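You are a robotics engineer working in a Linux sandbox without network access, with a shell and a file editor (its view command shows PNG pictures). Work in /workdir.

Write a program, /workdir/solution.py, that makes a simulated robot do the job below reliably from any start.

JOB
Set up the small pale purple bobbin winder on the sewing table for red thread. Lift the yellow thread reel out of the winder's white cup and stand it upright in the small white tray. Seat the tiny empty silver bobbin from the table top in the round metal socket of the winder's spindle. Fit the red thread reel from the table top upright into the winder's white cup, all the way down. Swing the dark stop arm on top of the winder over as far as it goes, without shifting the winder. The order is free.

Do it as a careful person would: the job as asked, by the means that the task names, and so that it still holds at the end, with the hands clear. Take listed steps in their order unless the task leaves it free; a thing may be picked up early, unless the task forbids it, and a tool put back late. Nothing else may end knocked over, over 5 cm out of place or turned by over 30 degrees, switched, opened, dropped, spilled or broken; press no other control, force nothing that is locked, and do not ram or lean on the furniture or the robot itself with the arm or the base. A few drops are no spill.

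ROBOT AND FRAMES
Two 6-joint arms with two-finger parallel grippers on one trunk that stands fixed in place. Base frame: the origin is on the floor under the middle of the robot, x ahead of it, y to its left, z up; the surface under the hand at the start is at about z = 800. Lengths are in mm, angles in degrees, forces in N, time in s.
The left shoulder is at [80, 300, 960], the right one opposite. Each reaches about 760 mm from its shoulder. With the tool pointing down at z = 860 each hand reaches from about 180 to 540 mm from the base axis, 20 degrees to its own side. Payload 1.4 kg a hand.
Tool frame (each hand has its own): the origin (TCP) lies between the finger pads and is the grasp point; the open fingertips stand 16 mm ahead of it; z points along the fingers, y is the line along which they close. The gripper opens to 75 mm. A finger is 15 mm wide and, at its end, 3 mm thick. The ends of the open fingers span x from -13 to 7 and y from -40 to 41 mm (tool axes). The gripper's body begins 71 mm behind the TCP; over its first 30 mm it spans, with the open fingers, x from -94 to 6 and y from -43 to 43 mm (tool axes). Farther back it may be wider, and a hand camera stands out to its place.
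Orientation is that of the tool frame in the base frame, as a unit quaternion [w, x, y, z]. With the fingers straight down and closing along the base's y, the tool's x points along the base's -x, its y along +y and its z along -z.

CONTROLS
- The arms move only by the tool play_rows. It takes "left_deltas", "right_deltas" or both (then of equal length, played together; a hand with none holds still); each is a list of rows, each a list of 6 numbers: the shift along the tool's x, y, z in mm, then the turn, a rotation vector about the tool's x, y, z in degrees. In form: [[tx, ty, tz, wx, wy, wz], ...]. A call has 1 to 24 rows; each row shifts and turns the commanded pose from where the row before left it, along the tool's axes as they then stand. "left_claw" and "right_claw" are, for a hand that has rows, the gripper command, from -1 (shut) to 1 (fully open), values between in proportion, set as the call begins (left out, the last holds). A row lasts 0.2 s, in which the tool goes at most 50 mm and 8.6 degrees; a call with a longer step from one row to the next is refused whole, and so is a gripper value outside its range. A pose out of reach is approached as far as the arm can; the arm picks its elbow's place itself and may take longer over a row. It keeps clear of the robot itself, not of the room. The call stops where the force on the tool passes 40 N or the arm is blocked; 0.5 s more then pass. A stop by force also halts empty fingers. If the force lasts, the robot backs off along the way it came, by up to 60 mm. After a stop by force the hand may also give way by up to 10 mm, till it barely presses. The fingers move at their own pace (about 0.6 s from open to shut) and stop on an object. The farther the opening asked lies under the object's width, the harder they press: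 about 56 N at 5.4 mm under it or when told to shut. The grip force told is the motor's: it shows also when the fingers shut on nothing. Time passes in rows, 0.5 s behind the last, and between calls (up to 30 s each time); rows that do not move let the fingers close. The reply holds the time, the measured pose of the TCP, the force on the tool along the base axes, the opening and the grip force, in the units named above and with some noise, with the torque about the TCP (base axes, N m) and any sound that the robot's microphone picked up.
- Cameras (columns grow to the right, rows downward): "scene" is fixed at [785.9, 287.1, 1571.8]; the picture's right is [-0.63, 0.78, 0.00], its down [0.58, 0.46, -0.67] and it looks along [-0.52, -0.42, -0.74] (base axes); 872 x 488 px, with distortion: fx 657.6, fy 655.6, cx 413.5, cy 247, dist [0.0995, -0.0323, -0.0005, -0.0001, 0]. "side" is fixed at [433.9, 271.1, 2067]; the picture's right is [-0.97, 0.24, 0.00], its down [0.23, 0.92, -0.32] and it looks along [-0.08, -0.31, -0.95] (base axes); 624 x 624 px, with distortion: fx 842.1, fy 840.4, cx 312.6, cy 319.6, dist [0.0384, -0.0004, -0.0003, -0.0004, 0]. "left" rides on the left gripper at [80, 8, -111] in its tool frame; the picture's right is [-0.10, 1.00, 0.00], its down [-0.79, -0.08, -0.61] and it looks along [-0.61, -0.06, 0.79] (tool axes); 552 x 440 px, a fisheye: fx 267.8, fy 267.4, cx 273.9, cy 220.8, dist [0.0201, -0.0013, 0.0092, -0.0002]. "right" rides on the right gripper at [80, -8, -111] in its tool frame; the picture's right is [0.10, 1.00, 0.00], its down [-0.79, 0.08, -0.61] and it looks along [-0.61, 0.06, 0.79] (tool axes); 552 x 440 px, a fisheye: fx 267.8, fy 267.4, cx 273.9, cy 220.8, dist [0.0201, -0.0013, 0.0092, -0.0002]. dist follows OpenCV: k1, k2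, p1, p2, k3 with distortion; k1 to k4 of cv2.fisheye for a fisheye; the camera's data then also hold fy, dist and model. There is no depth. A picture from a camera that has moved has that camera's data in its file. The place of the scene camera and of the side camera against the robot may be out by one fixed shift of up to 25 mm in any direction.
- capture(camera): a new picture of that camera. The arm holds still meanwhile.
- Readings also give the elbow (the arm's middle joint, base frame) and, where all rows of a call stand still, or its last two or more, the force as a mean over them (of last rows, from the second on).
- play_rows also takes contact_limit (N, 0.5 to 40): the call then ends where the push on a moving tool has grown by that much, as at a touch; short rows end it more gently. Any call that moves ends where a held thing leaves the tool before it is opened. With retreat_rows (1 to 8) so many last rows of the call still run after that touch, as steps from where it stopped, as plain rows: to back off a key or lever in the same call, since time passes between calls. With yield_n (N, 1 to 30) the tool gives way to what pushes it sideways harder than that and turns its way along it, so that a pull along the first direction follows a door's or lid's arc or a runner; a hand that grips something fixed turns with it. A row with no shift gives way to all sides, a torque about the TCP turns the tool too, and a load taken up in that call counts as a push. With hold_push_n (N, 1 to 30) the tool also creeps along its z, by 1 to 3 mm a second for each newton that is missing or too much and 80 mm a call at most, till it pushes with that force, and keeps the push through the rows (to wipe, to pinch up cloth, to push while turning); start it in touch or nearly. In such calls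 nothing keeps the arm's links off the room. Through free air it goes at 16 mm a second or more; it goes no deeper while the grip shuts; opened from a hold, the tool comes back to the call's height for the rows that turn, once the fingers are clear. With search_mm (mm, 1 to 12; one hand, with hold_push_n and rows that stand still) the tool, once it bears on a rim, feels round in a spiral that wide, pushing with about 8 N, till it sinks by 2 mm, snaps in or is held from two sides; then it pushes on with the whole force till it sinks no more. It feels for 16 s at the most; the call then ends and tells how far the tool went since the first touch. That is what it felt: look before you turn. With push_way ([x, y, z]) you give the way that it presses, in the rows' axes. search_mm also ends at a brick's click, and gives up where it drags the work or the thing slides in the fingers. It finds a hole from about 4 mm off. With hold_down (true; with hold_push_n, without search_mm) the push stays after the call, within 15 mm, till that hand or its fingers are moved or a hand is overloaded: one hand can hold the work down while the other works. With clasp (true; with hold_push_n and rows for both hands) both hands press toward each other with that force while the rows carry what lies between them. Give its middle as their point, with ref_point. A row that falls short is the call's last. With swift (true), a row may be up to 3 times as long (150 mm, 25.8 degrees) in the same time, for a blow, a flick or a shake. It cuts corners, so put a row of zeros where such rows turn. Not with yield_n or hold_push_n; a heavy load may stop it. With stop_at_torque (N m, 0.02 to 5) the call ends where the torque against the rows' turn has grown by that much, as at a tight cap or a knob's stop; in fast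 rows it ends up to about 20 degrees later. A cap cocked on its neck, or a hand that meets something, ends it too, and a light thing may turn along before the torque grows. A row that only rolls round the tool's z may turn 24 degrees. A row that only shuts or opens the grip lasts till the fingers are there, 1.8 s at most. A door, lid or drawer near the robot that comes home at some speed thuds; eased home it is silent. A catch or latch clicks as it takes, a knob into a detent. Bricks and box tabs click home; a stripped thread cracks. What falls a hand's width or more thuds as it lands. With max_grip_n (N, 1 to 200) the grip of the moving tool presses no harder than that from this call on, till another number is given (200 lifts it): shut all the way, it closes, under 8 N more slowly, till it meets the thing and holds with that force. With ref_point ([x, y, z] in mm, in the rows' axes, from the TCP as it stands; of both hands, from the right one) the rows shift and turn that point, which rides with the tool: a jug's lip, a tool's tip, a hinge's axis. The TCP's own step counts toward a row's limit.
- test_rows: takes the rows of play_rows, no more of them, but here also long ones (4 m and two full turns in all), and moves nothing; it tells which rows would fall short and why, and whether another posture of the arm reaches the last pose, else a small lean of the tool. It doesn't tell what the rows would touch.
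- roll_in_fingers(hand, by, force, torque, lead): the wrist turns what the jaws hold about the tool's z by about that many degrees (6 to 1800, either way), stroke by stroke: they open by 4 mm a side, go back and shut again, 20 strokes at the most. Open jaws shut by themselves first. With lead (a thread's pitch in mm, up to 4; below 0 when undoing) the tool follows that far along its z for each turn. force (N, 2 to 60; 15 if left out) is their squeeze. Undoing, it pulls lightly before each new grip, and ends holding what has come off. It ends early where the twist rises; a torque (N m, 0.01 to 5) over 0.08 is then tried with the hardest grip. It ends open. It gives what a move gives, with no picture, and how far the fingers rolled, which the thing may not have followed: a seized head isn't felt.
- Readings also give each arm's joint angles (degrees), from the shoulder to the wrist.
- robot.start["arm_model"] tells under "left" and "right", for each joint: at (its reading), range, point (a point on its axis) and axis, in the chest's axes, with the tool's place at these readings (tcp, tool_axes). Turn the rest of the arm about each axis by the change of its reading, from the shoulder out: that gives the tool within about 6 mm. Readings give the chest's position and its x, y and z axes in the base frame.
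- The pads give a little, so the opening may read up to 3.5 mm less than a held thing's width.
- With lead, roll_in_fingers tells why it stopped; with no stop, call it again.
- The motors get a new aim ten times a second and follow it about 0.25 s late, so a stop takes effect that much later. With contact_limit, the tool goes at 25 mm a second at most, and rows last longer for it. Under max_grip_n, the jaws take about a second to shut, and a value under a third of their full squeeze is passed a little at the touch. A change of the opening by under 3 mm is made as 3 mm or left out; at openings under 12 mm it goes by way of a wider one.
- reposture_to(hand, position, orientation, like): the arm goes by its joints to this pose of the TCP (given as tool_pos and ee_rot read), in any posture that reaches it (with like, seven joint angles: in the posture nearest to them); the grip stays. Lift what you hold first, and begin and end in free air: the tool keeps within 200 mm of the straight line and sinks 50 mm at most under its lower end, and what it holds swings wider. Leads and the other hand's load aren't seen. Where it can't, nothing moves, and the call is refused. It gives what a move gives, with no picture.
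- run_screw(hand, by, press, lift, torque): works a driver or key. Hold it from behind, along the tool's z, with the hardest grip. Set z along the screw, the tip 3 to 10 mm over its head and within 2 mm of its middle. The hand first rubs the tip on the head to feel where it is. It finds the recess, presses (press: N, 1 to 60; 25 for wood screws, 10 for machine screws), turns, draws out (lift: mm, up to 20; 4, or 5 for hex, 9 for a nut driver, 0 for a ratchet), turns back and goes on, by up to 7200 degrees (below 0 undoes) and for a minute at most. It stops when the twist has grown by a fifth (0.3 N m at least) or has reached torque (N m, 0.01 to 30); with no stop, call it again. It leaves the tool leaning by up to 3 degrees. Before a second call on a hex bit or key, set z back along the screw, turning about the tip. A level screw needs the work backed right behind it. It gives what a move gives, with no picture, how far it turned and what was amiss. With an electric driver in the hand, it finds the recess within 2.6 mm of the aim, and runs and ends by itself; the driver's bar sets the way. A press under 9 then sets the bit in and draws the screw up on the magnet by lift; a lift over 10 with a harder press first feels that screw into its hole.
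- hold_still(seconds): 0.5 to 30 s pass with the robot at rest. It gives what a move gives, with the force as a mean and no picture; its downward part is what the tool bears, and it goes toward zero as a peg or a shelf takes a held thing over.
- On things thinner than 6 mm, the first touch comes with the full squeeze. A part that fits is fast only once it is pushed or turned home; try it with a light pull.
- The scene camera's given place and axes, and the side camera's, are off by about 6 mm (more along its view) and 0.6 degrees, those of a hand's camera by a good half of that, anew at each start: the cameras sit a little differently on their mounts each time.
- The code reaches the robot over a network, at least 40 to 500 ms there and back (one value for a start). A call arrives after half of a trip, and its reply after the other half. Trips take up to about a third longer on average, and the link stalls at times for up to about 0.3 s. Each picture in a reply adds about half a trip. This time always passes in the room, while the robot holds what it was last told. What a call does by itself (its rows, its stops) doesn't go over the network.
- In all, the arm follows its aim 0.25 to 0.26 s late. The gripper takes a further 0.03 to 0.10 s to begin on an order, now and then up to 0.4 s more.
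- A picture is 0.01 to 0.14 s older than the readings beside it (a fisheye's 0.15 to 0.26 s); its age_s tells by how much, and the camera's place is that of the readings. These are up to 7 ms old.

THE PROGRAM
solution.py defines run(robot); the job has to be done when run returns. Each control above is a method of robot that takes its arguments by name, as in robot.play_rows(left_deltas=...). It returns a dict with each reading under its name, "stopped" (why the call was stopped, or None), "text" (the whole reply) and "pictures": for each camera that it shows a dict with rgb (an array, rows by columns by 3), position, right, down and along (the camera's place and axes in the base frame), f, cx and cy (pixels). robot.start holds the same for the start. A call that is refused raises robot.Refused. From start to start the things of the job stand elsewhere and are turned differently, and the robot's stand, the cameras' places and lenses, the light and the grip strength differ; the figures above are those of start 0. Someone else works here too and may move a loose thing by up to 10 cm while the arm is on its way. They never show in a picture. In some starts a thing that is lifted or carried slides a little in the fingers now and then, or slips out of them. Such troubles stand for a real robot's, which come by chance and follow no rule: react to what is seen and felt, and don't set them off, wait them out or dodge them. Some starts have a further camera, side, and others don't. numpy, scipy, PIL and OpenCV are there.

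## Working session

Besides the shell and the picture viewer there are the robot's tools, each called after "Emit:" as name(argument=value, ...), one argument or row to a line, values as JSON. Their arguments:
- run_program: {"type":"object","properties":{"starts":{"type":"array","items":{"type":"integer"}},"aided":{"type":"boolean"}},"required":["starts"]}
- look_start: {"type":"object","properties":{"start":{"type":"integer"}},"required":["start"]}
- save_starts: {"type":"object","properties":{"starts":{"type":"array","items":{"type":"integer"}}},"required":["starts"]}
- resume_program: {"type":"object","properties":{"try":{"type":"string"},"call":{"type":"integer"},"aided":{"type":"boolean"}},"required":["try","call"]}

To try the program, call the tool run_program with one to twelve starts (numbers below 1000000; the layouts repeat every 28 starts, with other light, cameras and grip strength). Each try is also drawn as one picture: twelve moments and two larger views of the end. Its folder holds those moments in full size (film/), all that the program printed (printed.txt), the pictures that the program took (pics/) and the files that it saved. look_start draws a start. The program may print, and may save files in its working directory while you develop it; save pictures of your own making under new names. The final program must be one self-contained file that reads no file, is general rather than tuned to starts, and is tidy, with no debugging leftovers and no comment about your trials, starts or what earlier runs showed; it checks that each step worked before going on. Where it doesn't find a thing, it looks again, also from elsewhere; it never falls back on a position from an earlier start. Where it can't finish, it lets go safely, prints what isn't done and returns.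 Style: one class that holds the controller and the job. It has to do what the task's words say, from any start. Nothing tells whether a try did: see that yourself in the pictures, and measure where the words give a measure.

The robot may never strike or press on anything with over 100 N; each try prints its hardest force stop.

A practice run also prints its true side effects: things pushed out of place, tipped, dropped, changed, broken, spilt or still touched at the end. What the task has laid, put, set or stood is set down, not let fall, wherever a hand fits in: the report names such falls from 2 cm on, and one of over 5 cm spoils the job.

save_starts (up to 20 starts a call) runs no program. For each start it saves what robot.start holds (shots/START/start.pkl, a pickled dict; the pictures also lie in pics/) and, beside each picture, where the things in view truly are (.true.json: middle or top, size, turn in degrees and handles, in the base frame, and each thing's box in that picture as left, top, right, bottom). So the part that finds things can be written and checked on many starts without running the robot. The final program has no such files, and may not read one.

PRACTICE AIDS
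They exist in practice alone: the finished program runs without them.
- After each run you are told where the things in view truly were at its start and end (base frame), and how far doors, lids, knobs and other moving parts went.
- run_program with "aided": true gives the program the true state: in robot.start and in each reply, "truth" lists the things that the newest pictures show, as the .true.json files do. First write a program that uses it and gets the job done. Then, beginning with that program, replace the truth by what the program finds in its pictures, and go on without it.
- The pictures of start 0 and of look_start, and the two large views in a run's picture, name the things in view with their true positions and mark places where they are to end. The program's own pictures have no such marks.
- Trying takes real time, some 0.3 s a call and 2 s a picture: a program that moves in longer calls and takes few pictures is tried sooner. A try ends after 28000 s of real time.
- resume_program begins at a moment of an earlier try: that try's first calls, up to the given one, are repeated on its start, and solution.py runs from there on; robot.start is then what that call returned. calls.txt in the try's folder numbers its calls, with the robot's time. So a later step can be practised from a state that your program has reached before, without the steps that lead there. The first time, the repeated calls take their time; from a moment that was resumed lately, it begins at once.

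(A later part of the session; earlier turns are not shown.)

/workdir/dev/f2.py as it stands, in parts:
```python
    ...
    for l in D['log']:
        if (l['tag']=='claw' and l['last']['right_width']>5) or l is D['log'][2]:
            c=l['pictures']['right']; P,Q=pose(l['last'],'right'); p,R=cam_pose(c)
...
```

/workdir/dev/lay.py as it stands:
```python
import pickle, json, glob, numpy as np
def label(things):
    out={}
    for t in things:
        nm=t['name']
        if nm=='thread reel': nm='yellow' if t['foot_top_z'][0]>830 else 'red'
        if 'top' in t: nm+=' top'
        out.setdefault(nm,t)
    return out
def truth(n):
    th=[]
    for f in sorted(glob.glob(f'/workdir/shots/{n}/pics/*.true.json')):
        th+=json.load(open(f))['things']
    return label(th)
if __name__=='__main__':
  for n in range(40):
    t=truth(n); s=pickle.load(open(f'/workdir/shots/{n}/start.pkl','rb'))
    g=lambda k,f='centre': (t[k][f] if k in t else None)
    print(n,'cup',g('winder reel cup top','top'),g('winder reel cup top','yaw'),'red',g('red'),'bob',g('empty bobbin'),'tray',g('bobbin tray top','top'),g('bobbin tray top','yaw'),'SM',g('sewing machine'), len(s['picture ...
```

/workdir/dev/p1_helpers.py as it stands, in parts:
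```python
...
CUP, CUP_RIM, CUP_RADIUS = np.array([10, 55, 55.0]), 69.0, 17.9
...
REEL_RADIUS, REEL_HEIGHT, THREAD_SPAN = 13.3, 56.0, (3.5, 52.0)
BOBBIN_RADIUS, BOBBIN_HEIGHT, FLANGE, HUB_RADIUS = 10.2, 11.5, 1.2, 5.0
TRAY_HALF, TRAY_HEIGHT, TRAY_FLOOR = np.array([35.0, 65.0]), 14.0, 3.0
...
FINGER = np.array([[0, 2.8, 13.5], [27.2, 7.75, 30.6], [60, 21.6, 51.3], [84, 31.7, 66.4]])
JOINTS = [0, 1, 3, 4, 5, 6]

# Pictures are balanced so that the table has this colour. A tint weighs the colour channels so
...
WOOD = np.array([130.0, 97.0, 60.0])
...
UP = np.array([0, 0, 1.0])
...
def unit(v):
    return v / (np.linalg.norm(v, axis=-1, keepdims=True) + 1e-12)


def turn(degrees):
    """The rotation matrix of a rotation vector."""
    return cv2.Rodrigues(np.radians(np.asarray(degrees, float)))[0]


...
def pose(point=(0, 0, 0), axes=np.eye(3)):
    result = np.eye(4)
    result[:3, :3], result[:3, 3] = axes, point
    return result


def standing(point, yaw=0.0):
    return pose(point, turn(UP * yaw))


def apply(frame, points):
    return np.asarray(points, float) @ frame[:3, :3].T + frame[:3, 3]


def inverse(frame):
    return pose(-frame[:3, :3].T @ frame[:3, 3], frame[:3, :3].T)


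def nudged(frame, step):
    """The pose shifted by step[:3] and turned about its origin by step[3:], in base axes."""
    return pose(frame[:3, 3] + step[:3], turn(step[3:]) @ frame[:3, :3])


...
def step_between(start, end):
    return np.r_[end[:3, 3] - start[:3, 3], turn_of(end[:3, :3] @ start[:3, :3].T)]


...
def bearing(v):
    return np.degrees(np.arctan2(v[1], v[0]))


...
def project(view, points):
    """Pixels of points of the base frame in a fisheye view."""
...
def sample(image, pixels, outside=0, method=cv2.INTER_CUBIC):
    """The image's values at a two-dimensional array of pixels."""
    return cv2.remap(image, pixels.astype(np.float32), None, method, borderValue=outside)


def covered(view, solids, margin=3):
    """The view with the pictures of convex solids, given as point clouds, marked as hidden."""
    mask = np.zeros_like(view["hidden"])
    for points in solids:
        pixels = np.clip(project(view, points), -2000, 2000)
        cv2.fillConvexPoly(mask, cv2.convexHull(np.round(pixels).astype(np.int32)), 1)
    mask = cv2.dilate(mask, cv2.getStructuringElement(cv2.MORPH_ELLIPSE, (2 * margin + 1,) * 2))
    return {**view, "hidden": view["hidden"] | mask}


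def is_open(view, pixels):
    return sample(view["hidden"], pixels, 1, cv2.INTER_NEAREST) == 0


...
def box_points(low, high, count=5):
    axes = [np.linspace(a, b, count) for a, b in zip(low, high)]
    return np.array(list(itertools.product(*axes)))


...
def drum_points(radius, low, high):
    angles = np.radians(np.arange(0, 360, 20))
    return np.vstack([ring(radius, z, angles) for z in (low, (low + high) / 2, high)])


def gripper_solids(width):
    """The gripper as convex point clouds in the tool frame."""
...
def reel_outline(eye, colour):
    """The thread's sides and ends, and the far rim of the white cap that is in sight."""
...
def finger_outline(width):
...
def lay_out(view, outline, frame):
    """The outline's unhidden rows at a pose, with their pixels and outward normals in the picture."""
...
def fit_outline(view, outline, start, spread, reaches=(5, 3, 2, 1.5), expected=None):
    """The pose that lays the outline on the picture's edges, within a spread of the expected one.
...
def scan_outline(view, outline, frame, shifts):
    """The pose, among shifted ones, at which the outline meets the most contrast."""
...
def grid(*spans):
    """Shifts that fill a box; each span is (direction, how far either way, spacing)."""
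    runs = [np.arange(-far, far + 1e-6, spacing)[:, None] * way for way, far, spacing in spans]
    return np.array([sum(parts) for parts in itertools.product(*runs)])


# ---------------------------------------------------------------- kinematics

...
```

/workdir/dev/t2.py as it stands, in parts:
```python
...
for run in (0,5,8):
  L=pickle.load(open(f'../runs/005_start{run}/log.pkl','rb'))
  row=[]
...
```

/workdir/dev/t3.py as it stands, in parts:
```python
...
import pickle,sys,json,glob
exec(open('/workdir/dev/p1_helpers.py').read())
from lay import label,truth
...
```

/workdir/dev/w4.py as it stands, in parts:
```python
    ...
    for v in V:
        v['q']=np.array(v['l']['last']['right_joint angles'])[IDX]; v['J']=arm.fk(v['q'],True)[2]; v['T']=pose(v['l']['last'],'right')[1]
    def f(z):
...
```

```bash
cd /workdir/dev; python - <<'EOF'
s=open('p1_helpers.py').read()
i=s.index('# ---------------------------------------------------------------- kinematics')
s=s[:i]+'''# ---------------------------------------------------------------- finding things

# For each thing: its outline, the half size of its box, and the height at which its colour is
# sought, with the least and the greatest area that the patch may have there.
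KINDS = {
    "winder": (winder_outline, (56, 90, 27.5), 40, (4000, 60000)),
    "tray": (tray_outline, (35, 65, 7), 8, (3500, 16000)),
    "bobbin": (bobbin_outline, (10.3, 10.3, 5.8), 8, (90, 1300)),
    "red": (lambda eye: reel_outline(eye, "red"), (13.5, 13.5, 28), 26, (300, 7000)),
    "yellow": (lambda eye: reel_outline(eye, "yellow"), (13.5, 13.5, 28), 26, (300, 7000)),
}
# The stretch of table that is searched, in cells of 2 mm.
CELLS = np.stack(np.meshgrid(np.arange(200, 760, 2.0), np.arange(-580, 380, 2.0), [0], indexing="ij"), -1)[:, :, 0]


def colour_mask(view, name):
    red, green, blue = cv2.split(np.log(cv2.GaussianBlur(view["rgb"], (0, 0), 0.8) + 3))
    if name == "winder":
        return (blue > green) & (red + blue > 2 * green + 0.1) & (green > np.log(45))
    if name == "tray":
        return (blue > red - 0.25) & (red + blue < 2 * green + 0.1) & (green > np.log(85))
    if name == "red":
        return (red > green + 0.75) & (red > np.log(30))
    if name == "yellow":
        return (green > blue + 0.85) & (red < green + 0.5) & (green > np.log(25))
    return blue > red - 0.45


def patches(view, name, table):
    """The places on the table where a patch of the thing's colour and size shows."""
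    _, _, height, (least, most) = KINDS[name]
    pixels = project(view, CELLS + UP * (table + height))
    mask = sample(colour_mask(view, name).astype(np.uint8), pixels, 0, cv2.INTER_NEAREST) & is_open(view, pixels)
    _, _, boxes, middles = cv2.connectedComponentsWithStats(cv2.morphologyEx(mask, cv2.MORPH_CLOSE, np.ones((3, 3))))
    return [CELLS[int(row), int(column)] + UP * table for box, (column, row) in zip(boxes[1:], middles[1:])
            if least < 4 * box[4] < most and max(box[2:4]) ** 2 < 8 * box[4]]


def solid_of(name, frame):
    """The thing at a pose as a convex point cloud."""
    half = np.array(KINDS[name][1], float)
    if half[0] == half[1]:
        return apply(frame, drum_points(half[0], 0, 2 * half[2]))
    return apply(frame, box_points(half * [-1, -1, 0], half * [1, 1, 2]))


# ---------------------------------------------------------------- kinematics

def arm_of(start, hand):
    model, chest = start["arm_model"][hand], np.array(start["chest position"])
    limits = np.array(model["range"])[JOINTS].T + [[4], [-4]]
    limits[0, 2] = ELBOW_LEAST
    return {"points": np.array(model["point"])[JOINTS] + chest, "axes": unit(np.array(model["axis"])[JOINTS]),
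            "rest": np.array(model["at"])[JOINTS], "limits": limits,
            "tool": pose(model["tcp"] + chest, Rotation.from_matrix(np.transpose(model["tool_axes"])).as_matrix())}


def forward(arm, angles):
    """The tool's pose at these joint angles, and its change for one degree of each joint."""
    frame, points, axes = np.eye(4), [], []
    for point, axis, angle in zip(arm["points"], arm["axes"], angles - arm["rest"]):
        points.append(apply(frame, point))
        axes.append(frame[:3, :3] @ axis)
        swing = turn(axis * angle)
        frame = frame @ pose(point - swing @ point, swing)
    tool = frame @ arm["tool"]
    return tool, np.vstack([np.radians(np.cross(axes, tool[:3, 3] - points)).T, np.transpose(axes)])


def joint_step(arm, angles, target, turn_weight=3.0, damping=0.003):
    """The change of the joints that brings the tool toward a pose, and how far off it is."""
    weight = np.repeat([1, turn_weight], 3)
    tool, slope = forward(arm, angles)
    miss, slope = step_between(tool, target) * weight, slope * weight[:, None]
    return np.linalg.solve(slope.T @ slope + damping * np.eye(6), slope.T @ miss), np.linalg.norm(miss)


def solve_joints(arm, target, angles):
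    """The joint angles for a tool pose, or None where it is out of reach."""
    for _ in range(25):
        change, miss = joint_step(arm, angles, target)
        if miss < 0.01:
            return angles
        angles = np.clip(angles + change * min(1, 20 / np.abs(change).max()), *arm["limits"])
    return None


def calibrated(arm, mount, sightings, winder):
    """The arm with its joints' zeros set so that all sightings put the winder in one level place."""
    def misses(values):
        trial, frame = {**arm, "rest": arm["rest"] - values[:6]}, nudged(winder, values[6:].dot(np.eye(6)[[0, 1, 5]]))
        steps = [step_between(frame, forward(trial, angles)[0] @ mount @ seen) for angles, seen in sightings]
        return np.r_[values[:6] / ZERO_SPREAD, (steps / np.repeat([1, 0.3], 3)).ravel()]

    values = least_squares(misses, np.zeros(9), loss="soft_l1", f_scale=2).x
    return {**arm, "rest": arm["rest"] - values[:6]}, nudged(winder, values[6:].dot(np.eye(6)[[0, 1, 5]]))
'''
s=s.replace('''JOINTS = [0, 1, 3, 4, 5, 6]
''','''# The joints that move; how far their zeros may be out; how far friction lets them trail their aim.
JOINTS = [0, 1, 3, 4, 5, 6]
ZERO_SPREAD = np.array([0.7, 0.7, 0.7, 2, 2, 4])
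FRICTION = np.array([0.15, 0.8, 0.6, 0.6, 0.5, 0.4])
ELBOW_LEAST = 28.0
TABLE = 800.0
''')
s=s.replace("BOBBIN_HEIGHT, FLANGE, HUB_RADIUS = 10.2, 11.5, 1.2, 5.0","BOBBIN_HEIGHT, FLANGE, HUB_RADIUS = 10.2, 11.5, 0.7, 4.2")
open('p1_helpers.py','w').write(s)
EOF
cat > t4.py <<'EOF'
# offline: coarse winder detection + calibration + detection of the others on the 005 logs
import pickle,sys,time
exec(open('/workdir/dev/p1_helpers.py').read())
from lay import label
np.set_printoptions(precision=2,suppress=True,linewidth=200)
def mk(c,eye,gain):
    rgb=c['rgb']*gain
    return dict(eye=eye,lens=np.r_[c['dist'][::-1],1],focal=np.array([c['f'],c['fy']]),centre=np.array([c['cx'],c['cy']]),rgb=rgb.astype(np.float32),light=((rgb/255)**1.8).astype(np.float32),hidden=np.zeros(rgb.shape[:2],np.uint8))
def eye_of(c): return pose(c['position'],Rotation.from_matrix(np.c_[c['right'],c['down'],c['along']]).as_matrix())
def tool_of(r,h):
    q=r[h+'_ee_rot']; return pose(r[h+'_tool_pos'],Rotation.from_quat(q[1:]+q[:1]).as_matrix())
X,Y=np.eye(3)[:2]
OUT=[]
for run in (0,5,8):
    L=pickle.load(open(f'../runs/005_start{run}/log.pkl','rb')); st=L['start']; arm=arm_of(st,'right')
    M0=inverse(tool_of(st,'right'))@eye_of(st['pictures']['right'])
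    c=L['log'][1]['pictures']['right']; V=mk(c,eye_of(c),np.ones(3))
    gain=WOOD/np.median(sample(V['rgb'],project(V,box_points((330,-400,800),(480,-100,800),12))[None])[0],0)
    V=mk(L['log'][0]['pictures']['right'],M0,gain); o=lambda e:finger_outline(75)
    F=scan_outline(V,o,np.eye(4),grid((X,8,1),(Y,8,1),(UP,8,2)))
    F,s,n=fit_outline(V,o,F,(5,5,5,.4,.4,.4),expected=np.eye(4)); M=inverse(F)@M0
    def view(i,a):
        l=L['log'][i]; c=l['pictures']['right']; q=np.array(l['last']['right_joint angles'])[JOINTS]
        q=q+joint_step(arm,q,eye_of(c)@inverse(M0))[0]
        T=forward(a,q)[0]
        return covered(mk(c,T@M,gain),[apply(T,p) for p in gripper_solids(l['last']['right_width'])]),q
    S=[]
    for i in (1,2,3,4,5):
        V,q=view(i,arm); t0=time.time(); res=[]
        for p in patches(V,'winder',800):
            for yaw in (-20,-10,0,10,20):
                f=scan_outline(V,winder_outline,standing(p,yaw),grid((X,32,4),(Y,32,4),(UP,16,8)))
                res.append(fit_outline(V,winder_outline,f,(20,20,20,5,5,10),(10,8,5,3,2,1.5)))
        b=max(res,key=lambda r:r[2]); print(run,i,[(round(r[1],2),r[2]) for r in res],step_between(np.eye(4),b[0]),round(time.time()-t0,2))
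        if b[1]>.6: S.append((q,inverse(V['eye'])@b[0])); W=b[0]
    A,W=calibrated(arm,M,S,standing([*W[:2,3],800],bearing(W[:3,0])))
    print('offsets',arm['rest']-A['rest'],step_between(np.eye(4),W))
    tr=label(L['log'][0]['truth']+L['log'][2]['truth']+L['log'][3]['truth']); Wt=standing(np.array(tr['winder reel cup top']['top'])-CUP)
    for i in (0,1,2,3,4,34,35,36,38,39,41,42):
        V,q=view(i,A); tr=label(L['log'][i]['truth'])
        OUT.append(dict(run=run,i=i,V=V,W=W,G=W@inverse(Wt),tr=tr))
        V=covered(V,[solid_of('winder',W)])
        print(i,{nm:[tuple(np.round(apply(Wt@inverse(W),p)[:2]).astype(int).tolist()) for p in patches(V,nm,800)] for nm in('tray','red','bobbin')})
    print({k:tr[k]['centre'] for k in tr if k in('red','empty bobbin','bobbin tray')})
pickle.dump(OUT,open('V.pkl','wb'))
EOF
python t4.py 2>&1 | sed 's/np.float64//g'
```

```text
0 1 [((0.9), 165), ((0.9), 165), ((0.9), 165), ((0.6), 113), ((0.19), 36)] [584.17 -96.21 797.75   1.88   1.97  -4.64] 0.46
0 2 [((0.88), 180), ((0.92), 189), ((0.92), 189), ((0.92), 189), ((0.16), 34)] [575.11 -95.91 795.74   1.49   2.24  -4.75] 0.45
0 3 [((0.93), 200), ((0.93), 200), ((0.93), 200), ((0.93), 200), ((0.19), 42)] [ 564.57 -100.86  791.72    1.31    2.24   -4.74] 0.43
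0 4 [((0.44), 87), ((0.88), 174), ((0.88), 174), ((0.2), 38), ((0.22), 42)] [579.36 -95.29 798.59   1.54   1.86  -4.98] 0.44
0 5 [((0.36), 73), ((0.91), 182), ((0.91), 182), ((0.17), 34), ((0.14), 29)] [579.82 -91.05 799.35   2.04   1.92  -4.81] 0.41
offsets [-0.   -0.03  0.18 -1.3   1.06 -4.69] [588.01 -95.53 800.     0.     0.    -0.61]
0 {'tray': [(420, -114)], 'red': [(488, -309), (537, 187)], 'bobbin': [(404, 98), (536, -305)]}
1 {'tray': [(420, -110)], 'red': [(486, -305), (537, 191)], 'bobbin': [(406, 116), (530, -317), (736, 67)]}
2 {'tray': [(420, -110), (672, -468), (578, 326)], 'red': [(488, -301)], 'bobbin': [(404, 110), (523, -327)]}
3 {'tray': [(424, -96)], 'red': [(539, 195)], 'bobbin': [(406, 118)]}
4 {'tray': [(420, -110), (676, -465), (604, 314)], 'red': [(488, -301), (539, 195)], 'bobbin': [(410, 114), (523, -331), (736, 79)]}
34 {'tray': [], 'red': [(551, 211)], 'bobbin': [(408, 126)]}
35 {'tray': [], 'red': [], 'bobbin': [(406, 126), (484, -47), (557, 153)]}
36 {'tray': [(636, 326)], 'red': [], 'bobbin': [(406, 128), (443, -22), (537, 375), (553, 151)]}
38 {'tray': [(426, -102), (652, 330)], 'red': [(496, -301), (553, 215)], 'bobbin': [(410, 120), (732, -427)]}
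39 {'tray': [(422, -108)], 'red': [], 'bobbin': [(402, 100), (440, -282), (414, 136), (413, 374)]}
41 {'tray': [(438, -122), (685, 339)], 'red': [(492, -307)], 'bobbin': []}
42 {'tray': [], 'red': [(500, -305)], 'bobbin': []}
{'empty bobbin': [409.0, 121.0, 806.0], 'red': [495.0, -304.0, 828.0], 'bobbin tray': [420.0, -110.0, 807.0]}
Traceback (most recent call last):
  File "/workdir/dev/t4.py", line 34, in <module>
    b=max(res,key=lambda r:r[2]); print(run,i,[(round(r[1],2),r[2]) for r in res],step_between(np.eye(4),b[0]),round(time.time()-t0,2))
ValueError: max() iterable argument is empty
```

```bash
cd /workdir/dev; cat > t5.py <<'EOF'
import pickle,sys,time
exec(open('/workdir/dev/t4.py').read().split('OUT=[]')[0])
rows=[]
for run in (0,5,8):
    L=pickle.load(open(f'../runs/005_start{run}/log.pkl','rb')); st=L['start']
    c=L['log'][1]['pictures']['right']; V=mk(c,eye_of(c),np.ones(3))
    gain=WOOD/np.median(sample(V['rgb'],project(V,box_points((330,-400,800),(480,-100,800),12))[None])[0],0); print(gain)
    V=mk(L['log'][2]['pictures']['right'],np.eye(4),gain)
    r,g,b=cv2.split(np.log(cv2.GaussianBlur(V['rgb'],(0,0),.8)+3))
    f=lambda a: cv2.applyColorMap(np.clip(a,0,255).astype(np.uint8),cv2.COLORMAP_JET)
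    rows.append(np.hstack([np.clip(V['rgb'][...,::-1],0,255).astype(np.uint8),f((r+b-2*g)*400+128),f((b-r)*200+200)])[:260])
cv2.imwrite('m.png',np.vstack(rows))
EOF
python t5.py
```

```text
[1.18 1.21 1.21]
[1.13 1.15 1.13]
[1.15 1.17 1.17]
```

View /workdir/dev/m.png

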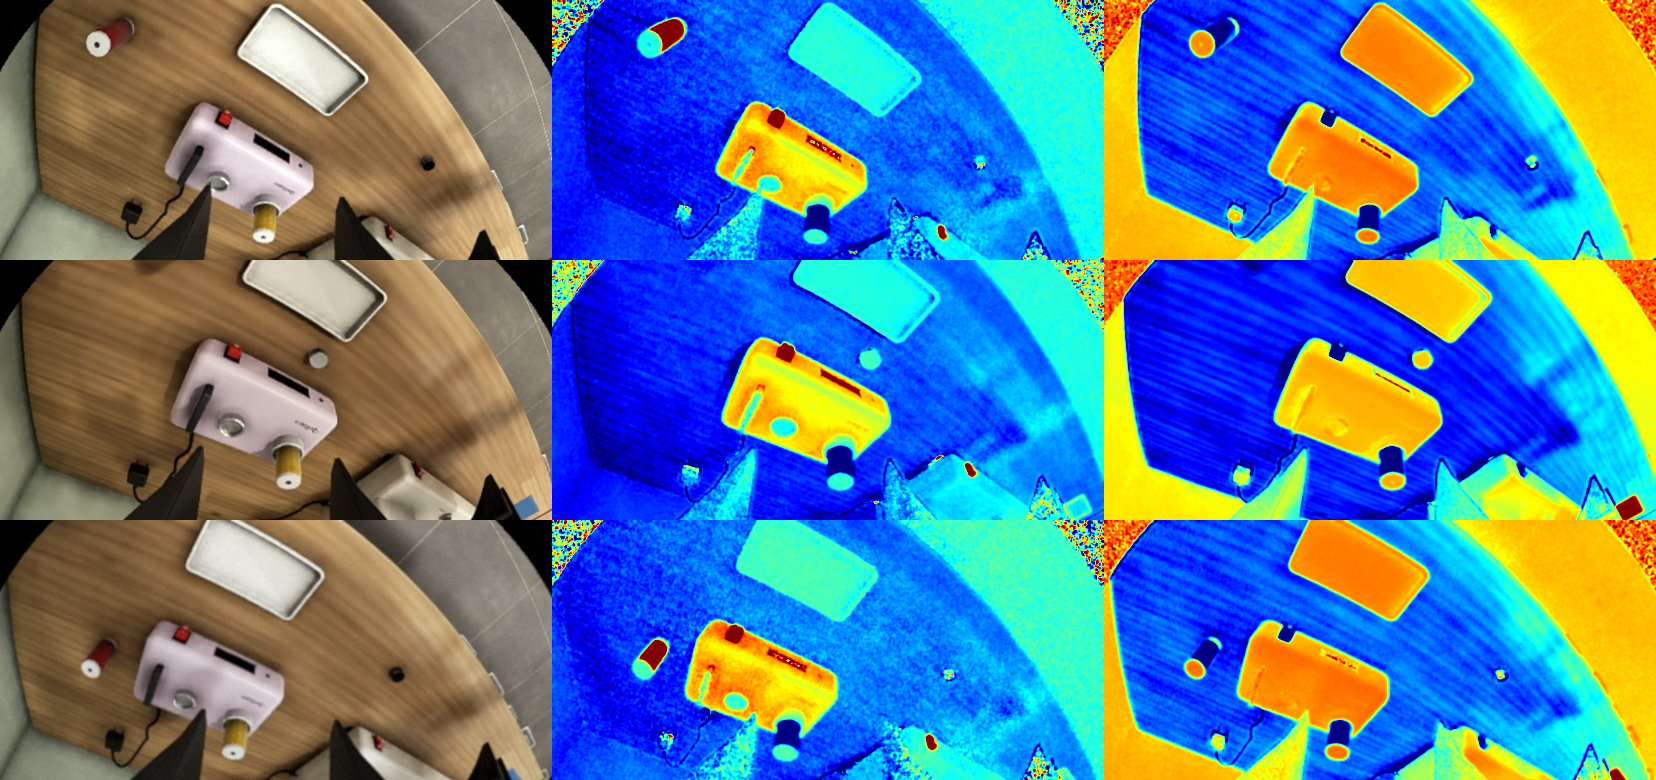

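```bash
cd /workdir/dev; python - <<'EOF'
s=open('p1_helpers.py').read()
a=s.index('def colour_mask'); b=s.index('def patches')
s=s[:a]+'''def colour_mask(view, name):
    """The pixels that may belong to a thing. The bobbin is a mirror: it is anything but wood."""
    red, green, blue = cv2.split(np.log(cv2.GaussianBlur(view["rgb"], (0, 0), 0.8) + 3))
    purple = red + blue - 2 * green
    if name == "winder":
        return (blue > red - 0.35) & (purple > 0.03) & (green > np.log(50))
    if name == "tray":
        return (blue > red - 0.35) & (purple < 0.06) & (green > np.log(85))
    if name == "red":
        return (red > green + 0.75) & (red > np.log(30))
    if name == "yellow":
        return (green > blue + 0.85) & (red < green + 0.5) & (green > np.log(25))
    usual = np.log(cv2.medianBlur(np.clip(view["rgb"], 0, 255).astype(np.uint8), 61) + 3.0)
    return (blue - red > np.minimum(usual[..., 2] - usual[..., 0] + 0.2, -0.4)) | (green < usual[..., 1] - 0.8)


'''+s[b:]
open('p1_helpers.py','w').write(s)
EOF
sed -i 's/round(r\[1\],2)/float(round(r[1],2))/' t4.py; python t4.py 2>&1 | sed 's/np.float64//g'
```

```text
0 1 [(0.9, 165), (0.9, 165), (0.9, 165), (0.6, 113), (0.19, 36)] [584.18 -96.19 797.75   1.89   1.96  -4.64] 0.39
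0 2 [(0.92, 189), (0.92, 189), (0.92, 189), (0.92, 189), (0.2, 41)] [575.11 -95.92 795.74   1.49   2.25  -4.75] 0.38
0 3 [(0.93, 200), (0.93, 200), (0.93, 200), (0.93, 201), (0.18, 38)] [ 564.57 -100.85  791.71    1.33    2.24   -4.73] 0.41
0 4 [(0.44, 87), (0.88, 174), (0.88, 174), (0.35, 70), (0.22, 42)] [579.37 -95.29 798.59   1.54   1.86  -4.98] 0.39
0 5 [(0.29, 61), (0.91, 182), (0.91, 182), (0.18, 35), (0.14, 29)] [579.82 -91.05 799.35   2.04   1.91  -4.81] 0.4
offsets [-0.   -0.02  0.18 -1.29  1.06 -4.69] [587.99 -95.55 800.     0.     0.    -0.61]
0 {'tray': [(420, -114)], 'red': [(488, -309), (537, 187)], 'bobbin': [(406, 106), (575, -193), (735, -143)]}
1 {'tray': [(420, -110)], 'red': [(486, -305), (537, 191)], 'bobbin': [(406, 116), (729, -139), (736, 65)]}
2 {'tray': [(420, -110), (672, -467), (568, 301)], 'red': [(488, -301)], 'bobbin': [(408, 116)]}
3 {'tray': [(422, -96)], 'red': [(539, 195)], 'bobbin': [(406, 120), (413, 376), (727, -141), (712, 59)]}
4 {'tray': [(420, -110), (588, 296), (676, -465)], 'red': [(488, -301), (539, 193)], 'bobbin': [(408, 116)]}
34 {'tray': [], 'red': [(551, 211)], 'bobbin': [(406, 126)]}
35 {'tray': [(673, 241), (614, 334)], 'red': [], 'bobbin': [(406, 126), (484, -47)]}
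36 {'tray': [(614, 334)], 'red': [], 'bobbin': [(406, 128), (542, 321)]}
38 {'tray': [(424, -102), (715, 217)], 'red': [(496, -301), (553, 213)], 'bobbin': [(410, 120), (734, -427)]}
39 {'tray': [(422, -108), (586, 336), (717, 217)], 'red': [], 'bobbin': [(408, 120), (530, 247)]}
41 {'tray': [(438, -124)], 'red': [(492, -307)], 'bobbin': [(745, -139)]}
42 {'tray': [(688, 295)], 'red': [(500, -305)], 'bobbin': []}
{'empty bobbin': [409.0, 121.0, 806.0], 'red': [495.0, -304.0, 828.0], 'bobbin tray': [420.0, -110.0, 807.0]}
5 1 [(0.47, 93), (0.9, 178), (0.9, 178), (0.9, 178), (0.38, 75)] [530.97 -95.23 795.62  -1.33   1.28  -0.08] 0.46
5 2 [(0.2, 44), (0.9, 194), (0.9, 194), (0.9, 194), (0.35, 76)] [532.12 -94.13 799.35  -1.03   1.    -0.03] 0.41
5 3 [(0.25, 53), (0.94, 203), (0.94, 203), (0.62, 132), (0.18, 38)] [534.18 -93.42 803.12  -0.77   0.41  -0.11] 0.43
5 4 [(0.16, 32), (0.9, 179), (0.9, 179), (0.9, 179), (0.19, 36)] [532.98 -94.57 799.5   -1.15   0.68  -0.34] 0.39
5 5 [(0.16, 33), (0.91, 180), (0.91, 180), (0.91, 180), (0.14, 29)] [532.84 -93.18 799.53  -1.12   0.61  -0.56] 0.41
offsets [-0.    0.21  0.04 -1.32 -0.78  0.13] [538.41 -86.09 800.     0.     0.    -0.12]
0 {'tray': [(368, -116)], 'red': [(483, 184)], 'bobbin': [(436, -68), (506, -194), (744, -205)]}
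1 {'tray': [(370, -114)], 'red': [], 'bobbin': [(404, -248), (438, -62)]}
2 {'tray': [(374, -100), (668, -462)], 'red': [], 'bobbin': [(440, -58), (746, -201)]}
3 {'tray': [(378, -78)], 'red': [], 'bobbin': [(440, -56), (746, -197)]}
4 {'tray': [(370, -110), (662, -462), (561, 298)], 'red': [(491, 200)], 'bobbin': [(386, -236), (408, -258), (440, -60)]}
34 {'tray': [(587, 310)], 'red': [(501, 220)], 'bobbin': [(440, -56), (720, -146)]}
35 {'tray': [(378, -88), (565, 292)], 'red': [(273, 248)], 'bobbin': [(432, -226), (438, -56)]}
36 {'tray': [(378, -94), (563, 298)], 'red': [], 'bobbin': [(298, -64), (497, 316)]}
38 {'tray': [(376, -100), (585, 308)], 'red': [(507, 220)], 'bobbin': [(440, -58), (497, 328), (736, -137), (742, -211)]}
39 {'tray': [(372, -106)], 'red': [(402, -248)], 'bobbin': [(501, 150), (647, 160)]}
41 {'tray': [(372, -112)], 'red': [(386, -250), (497, 206)], 'bobbin': [(440, -62), (734, -141), (726, -90)]}
42 {'tray': [(370, -108), (559, 288), (707, 288)], 'red': [(392, -246)], 'bobbin': [(274, -140), (436, -62)]}
{'empty bobbin': [440.0, -57.0, 806.0], 'red': [392.0, -244.0, 828.0], 'bobbin tray': [370.0, -110.0, 807.0]}
8 1 [(0.88, 173), (0.88, 173), (0.88, 172), (0.88, 173), (0.24, 48)] [ 584.49 -142.09  801.58    0.08    0.21   -1.57] 0.41
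8 2 [(0.87, 180), (0.92, 192), (0.92, 192), (0.92, 192), (0.16, 33)] [ 582.52 -139.61  801.14    0.54   -0.02   -1.46] 0.42
8 3 [(0.93, 200), (0.93, 200), (0.93, 200), (0.38, 82), (0.19, 40)] [ 579.42 -139.61  800.67    0.54   -0.01   -1.62] 0.41
8 4 [(0.17, 35), (0.91, 166), (0.91, 166), (0.91, 166), (0.25, 45)] [ 584.97 -141.79  801.94    0.22   -0.02   -1.66] 0.42
8 5 [(0.29, 56), (0.93, 182), (0.93, 182), (0.22, 45), (0.14, 28)] [ 584.85 -140.77  802.21    0.2    -0.29   -1.8 ] 0.42
offsets [-0.   -0.21  0.55 -0.07  0.02 -0.95] [ 581.46 -141.21  800.      0.      0.     -0.72]
0 {'tray': [(419, -163)], 'red': [(537, 141), (601, -297)], 'bobbin': [(430, 61), (737, -193)]}
1 {'tray': [(421, -161)], 'red': [(539, 145), (602, -295)], 'bobbin': [(432, 67)]}
2 {'tray': [(421, -159), (703, -495), (713, 151)], 'red': [(600, -291)], 'bobbin': [(432, 71), (723, -189)]}
3 {'tray': [(427, -141)], 'red': [(541, 149), (600, -289)], 'bobbin': [(420, 373), (432, 75), (731, -191)]}
4 {'tray': [(309, 6), (421, -161)], 'red': [(541, 147), (604, -294)], 'bobbin': [(434, 67), (743, 7)]}
34 {'tray': [], 'red': [(549, 157)], 'bobbin': [(430, 77)]}
35 {'tray': [], 'red': [(557, 163)], 'bobbin': [(430, 77), (468, -100)]}
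36 {'tray': [], 'red': [(300, 348)], 'bobbin': [(347, 176), (385, 135), (393, 165), (432, -71), (622, 100), (736, 83)]}
38 {'tray': [(423, -157), (711, -503)], 'red': [(551, 161), (613, -296)], 'bobbin': [(391, 139)]}
39 {'tray': [(421, -159), (721, -475)], 'red': [(655, -306)], 'bobbin': [(387, -313), (391, 141), (527, 301)]}
41 {'tray': [(679, -532), (714, 185)], 'red': [(604, -294)], 'bobbin': [(510, -120)]}
42 {'tray': [(704, -533)], 'red': [(612, -294)], 'bobbin': [(505, -178), (608, -294), (753, -187)]}
{'empty bobbin': [392.0, 143.0, 806.0], 'red': [609.0, -293.0, 828.0], 'bobbin tray': [420.0, -160.0, 807.0]}
```

```bash
cd /workdir/dev; cat > t6.py <<'EOF'
import pickle,sys,time
exec(open('/workdir/dev/p1_helpers.py').read())
np.set_printoptions(precision=2,suppress=True,linewidth=200)
OUT=pickle.load(open('V.pkl','rb')); X,Y=np.eye(3)[:2]
ims=[]
def crop(V,o,F,h=45):
    rows,px,nr=lay_out(V,o,F); c=px.mean(0); k=300/(2*h)
    A=np.array([[k,0,150-k*c[0]],[0,k,150-k*c[1]]]); im=cv2.warpAffine(np.clip(V['rgb'][...,::-1],0,255).astype(np.uint8),A,(300,300),flags=cv2.INTER_CUBIC)
    for p in px: cv2.circle(im,tuple(np.round((p*k+A[:,2])).astype(int).tolist()),1,(0,255,0),-1)
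    return im
for d in OUT:
    V=d['V']
    for nm,key,z in(('red','red',800),('yellow','yellow',855),('bobbin','empty bobbin',800),('tray','bobbin tray',800)):
        if key not in d['tr']: continue
        T=d['G']@standing([*d['tr'][key]['centre'][:2],z]); o=KINDS[nm][0]
        if len(lay_out(V,o,T)[0])<20: continue
        F=scan_outline(V,o,T,grid((X,6,1),(Y,6,1)))
        F,s,n=fit_outline(V,o,F,(10,10,1,.1,.1,5 if nm=='tray' else .01))
        dist=np.linalg.norm(T[:3,3]-V['eye'][:3,3])
        if dist<330: print(d['run'],d['i'],nm,int(dist),step_between(T,F)[[0,1,2,5]],round(s,2),n)
        if (nm,d['i']) in(('red',42),('bobbin',36),('bobbin',35),('tray',39),('bobbin',2),('yellow',4)): ims.append(crop(V,o,F,{'tray':130,'red':55,'bobbin':25,'yellow':35}[nm]))
while len(ims)%6: ims.append(0*ims[0])
cv2.imwrite('m.png',np.vstack([np.hstack(ims[i:i+6]) for i in range(0,len(ims),6)]))
EOF
python t6.py | sort -k3,3 -s
```

```text
0 34 bobbin 264 [-2.87  5.36  1.18 -0.  ] 0.95 54
0 35 bobbin 195 [-2.89  5.41  1.41 -0.  ] 0.79 48
0 36 bobbin 161 [-3.48  5.55  1.83 -0.  ] 0.99 66
5 2 bobbin 322 [-0.29 -0.2   0.08 -0.  ] 0.91 48
5 3 bobbin 314 [-0.24  2.47  0.2  -0.  ] 0.96 49
5 4 bobbin 299 [-0.39 -1.37  0.23 -0.  ] 0.98 54
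5 34 bobbin 258 [-0.77  3.3   0.65 -0.  ] 0.93 53
5 35 bobbin 195 [-0.59  2.87  0.16 -0.  ] 0.92 56
5 36 bobbin 161 [-1.48  3.    0.91 -0.  ] 0.79 53
5 38 bobbin 291 [ 1.62  1.24  0.08 -0.  ] 0.86 51
5 39 bobbin 246 [ 1.48  3.03 -0.02 -0.  ] 0.82 55
5 42 bobbin 310 [-1.31 -0.43 -0.53 -0.  ] 0.84 56
8 34 bobbin 266 [-2.83  3.97  0.7  -0.  ] 0.86 49
8 35 bobbin 199 [-2.97  5.21  0.58 -0.  ] 0.82 50
8 36 bobbin 200 [-4.75  3.57  2.85 -0.  ] 0.63 42
0 4 red 294 [ 0.27 -0.5  -0.99  0.  ] 0.7 47
0 38 red 291 [ 0.82  0.28 -0.54 -0.  ] 0.53 29
0 39 red 245 [-0.65  1.38  0.09  0.  ] 0.86 19
0 41 red 239 [ 2.53 -2.05 -0.24 -0.  ] 0.63 42
0 42 red 190 [ 2.33  0.02 -0.38  0.  ] 0.63 42
5 0 red 293 [-0.95 -3.88 -0.47  0.  ] 0.58 39
5 1 red 296 [ 0.31 -1.29 -0.93 -0.  ] 0.49 33
5 4 red 256 [ 0.12 -0.57 -1.15  0.  ] 0.67 45
5 38 red 237 [-1.51  0.49 -0.08 -0.  ] 0.86 31
5 39 red 178 [-1.8   1.28 -0.4   0.  ] 0.78 42
5 41 red 236 [-0.14 -2.   -0.75 -0.  ] 0.69 46
5 42 red 186 [-0.88 -0.07 -0.7  -0.  ] 0.69 46
8 41 red 237 [ 3.67  0.41 -1.38  0.  ] 0.66 44
8 42 red 188 [ 2.64  0.94 -0.37  0.  ] 0.67 45
0 2 tray 309 [ 0.56  1.1  -2.76  0.06] 1.0 64
0 3 tray 308 [-1.68  1.47 -1.11 -0.2 ] 0.81 34
0 4 tray 262 [ 0.31  1.67 -2.82 -0.04] 1.0 64
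0 38 tray 232 [ 2.8   3.   -2.09 -0.67] 0.98 47
0 39 tray 172 [ 1.82  1.01 -0.78 -0.28] 0.91 58
0 41 tray 293 [ 1.82  4.19  0.01 -0.05] 0.78 28
0 42 tray 253 [ 0.29  5.16 -0.    0.24] 0.77 20
5 1 tray 317 [ 0.74  2.19 -4.09  0.05] 0.83 53
5 2 tray 292 [-0.07  0.83 -1.68  0.08] 1.0 45
5 3 tray 291 [-0.54  2.51 -0.39 -0.15] 1.0 31
5 4 tray 257 [ 0.71  1.03 -2.85 -0.09] 1.0 64
5 34 tray 208 [-1.59  3.96 -0.   -0.48] 1.0 26
5 35 tray 133 [-1.87  3.87 -0.36 -0.79] 1.0 36
5 36 tray 93 [-2.98  3.84  0.63 -0.99] 0.93 39
5 38 tray 229 [ 1.47  3.28 -1.5  -1.07] 0.98 44
5 39 tray 169 [ 0.34  3.93 -0.05 -0.74] 0.95 61
5 41 tray 277 [ 2.    0.2  -2.06 -0.26] 0.97 62
5 42 tray 235 [ 1.18  2.27 -2.04 -0.21] 0.91 58
8 1 tray 318 [ 1.61 -0.1  -2.82  0.13] 0.97 62
8 2 tray 302 [ 0.03  1.02 -1.72 -0.13] 0.95 58
8 3 tray 315 [-1.51  1.62 -0.38 -0.01] 0.89 32
8 4 tray 259 [ 1.07 -0.11 -2.01  0.06] 1.0 64
8 38 tray 232 [ 0.79  0.21 -1.29 -1.14] 0.87 47
8 39 tray 172 [ 0.97 -0.13 -0.74 -0.31] 0.72 46
0 4 yellow 328 [ 0.01 -1.11 -0.07 -0.  ] 0.67 45
0 34 yellow 318 [-4.45  3.14  0.88 -0.  ] 0.57 38
0 39 yellow 327 [-22.   -12.89  -0.62   0.  ] 0.83 45
5 3 yellow 328 [ 1.76  2.35 -0.56 -0.  ] 0.63 42
5 4 yellow 327 [-0.06 -2.    0.26 -0.  ] 0.69 46
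5 34 yellow 306 [ 3.49  3.54  0.66 -0.  ] 0.7 47
5 35 yellow 264 [-21.46  -9.82   1.63   0.  ] 0.74 40
5 36 yellow 243 [-16.2   -6.23  -1.01   0.  ] 0.85 34
5 39 yellow 326 [-22.4  -12.23   0.38   0.  ] 0.85 46
8 4 yellow 328 [-0.37 -1.52 -0.1  -0.  ] 0.6 26
8 34 yellow 312 [-4.96  2.35  0.27 -0.  ] 0.64 43
8 35 yellow 274 [ 0.8   2.86 -0.08  0.  ] 0.55 17
8 41 yellow 284 [ 1.36 -1.34  0.57 -0.  ] 0.66 44
8 42 yellow 259 [-3.1  -8.01  1.09  0.  ] 0.68 45
```

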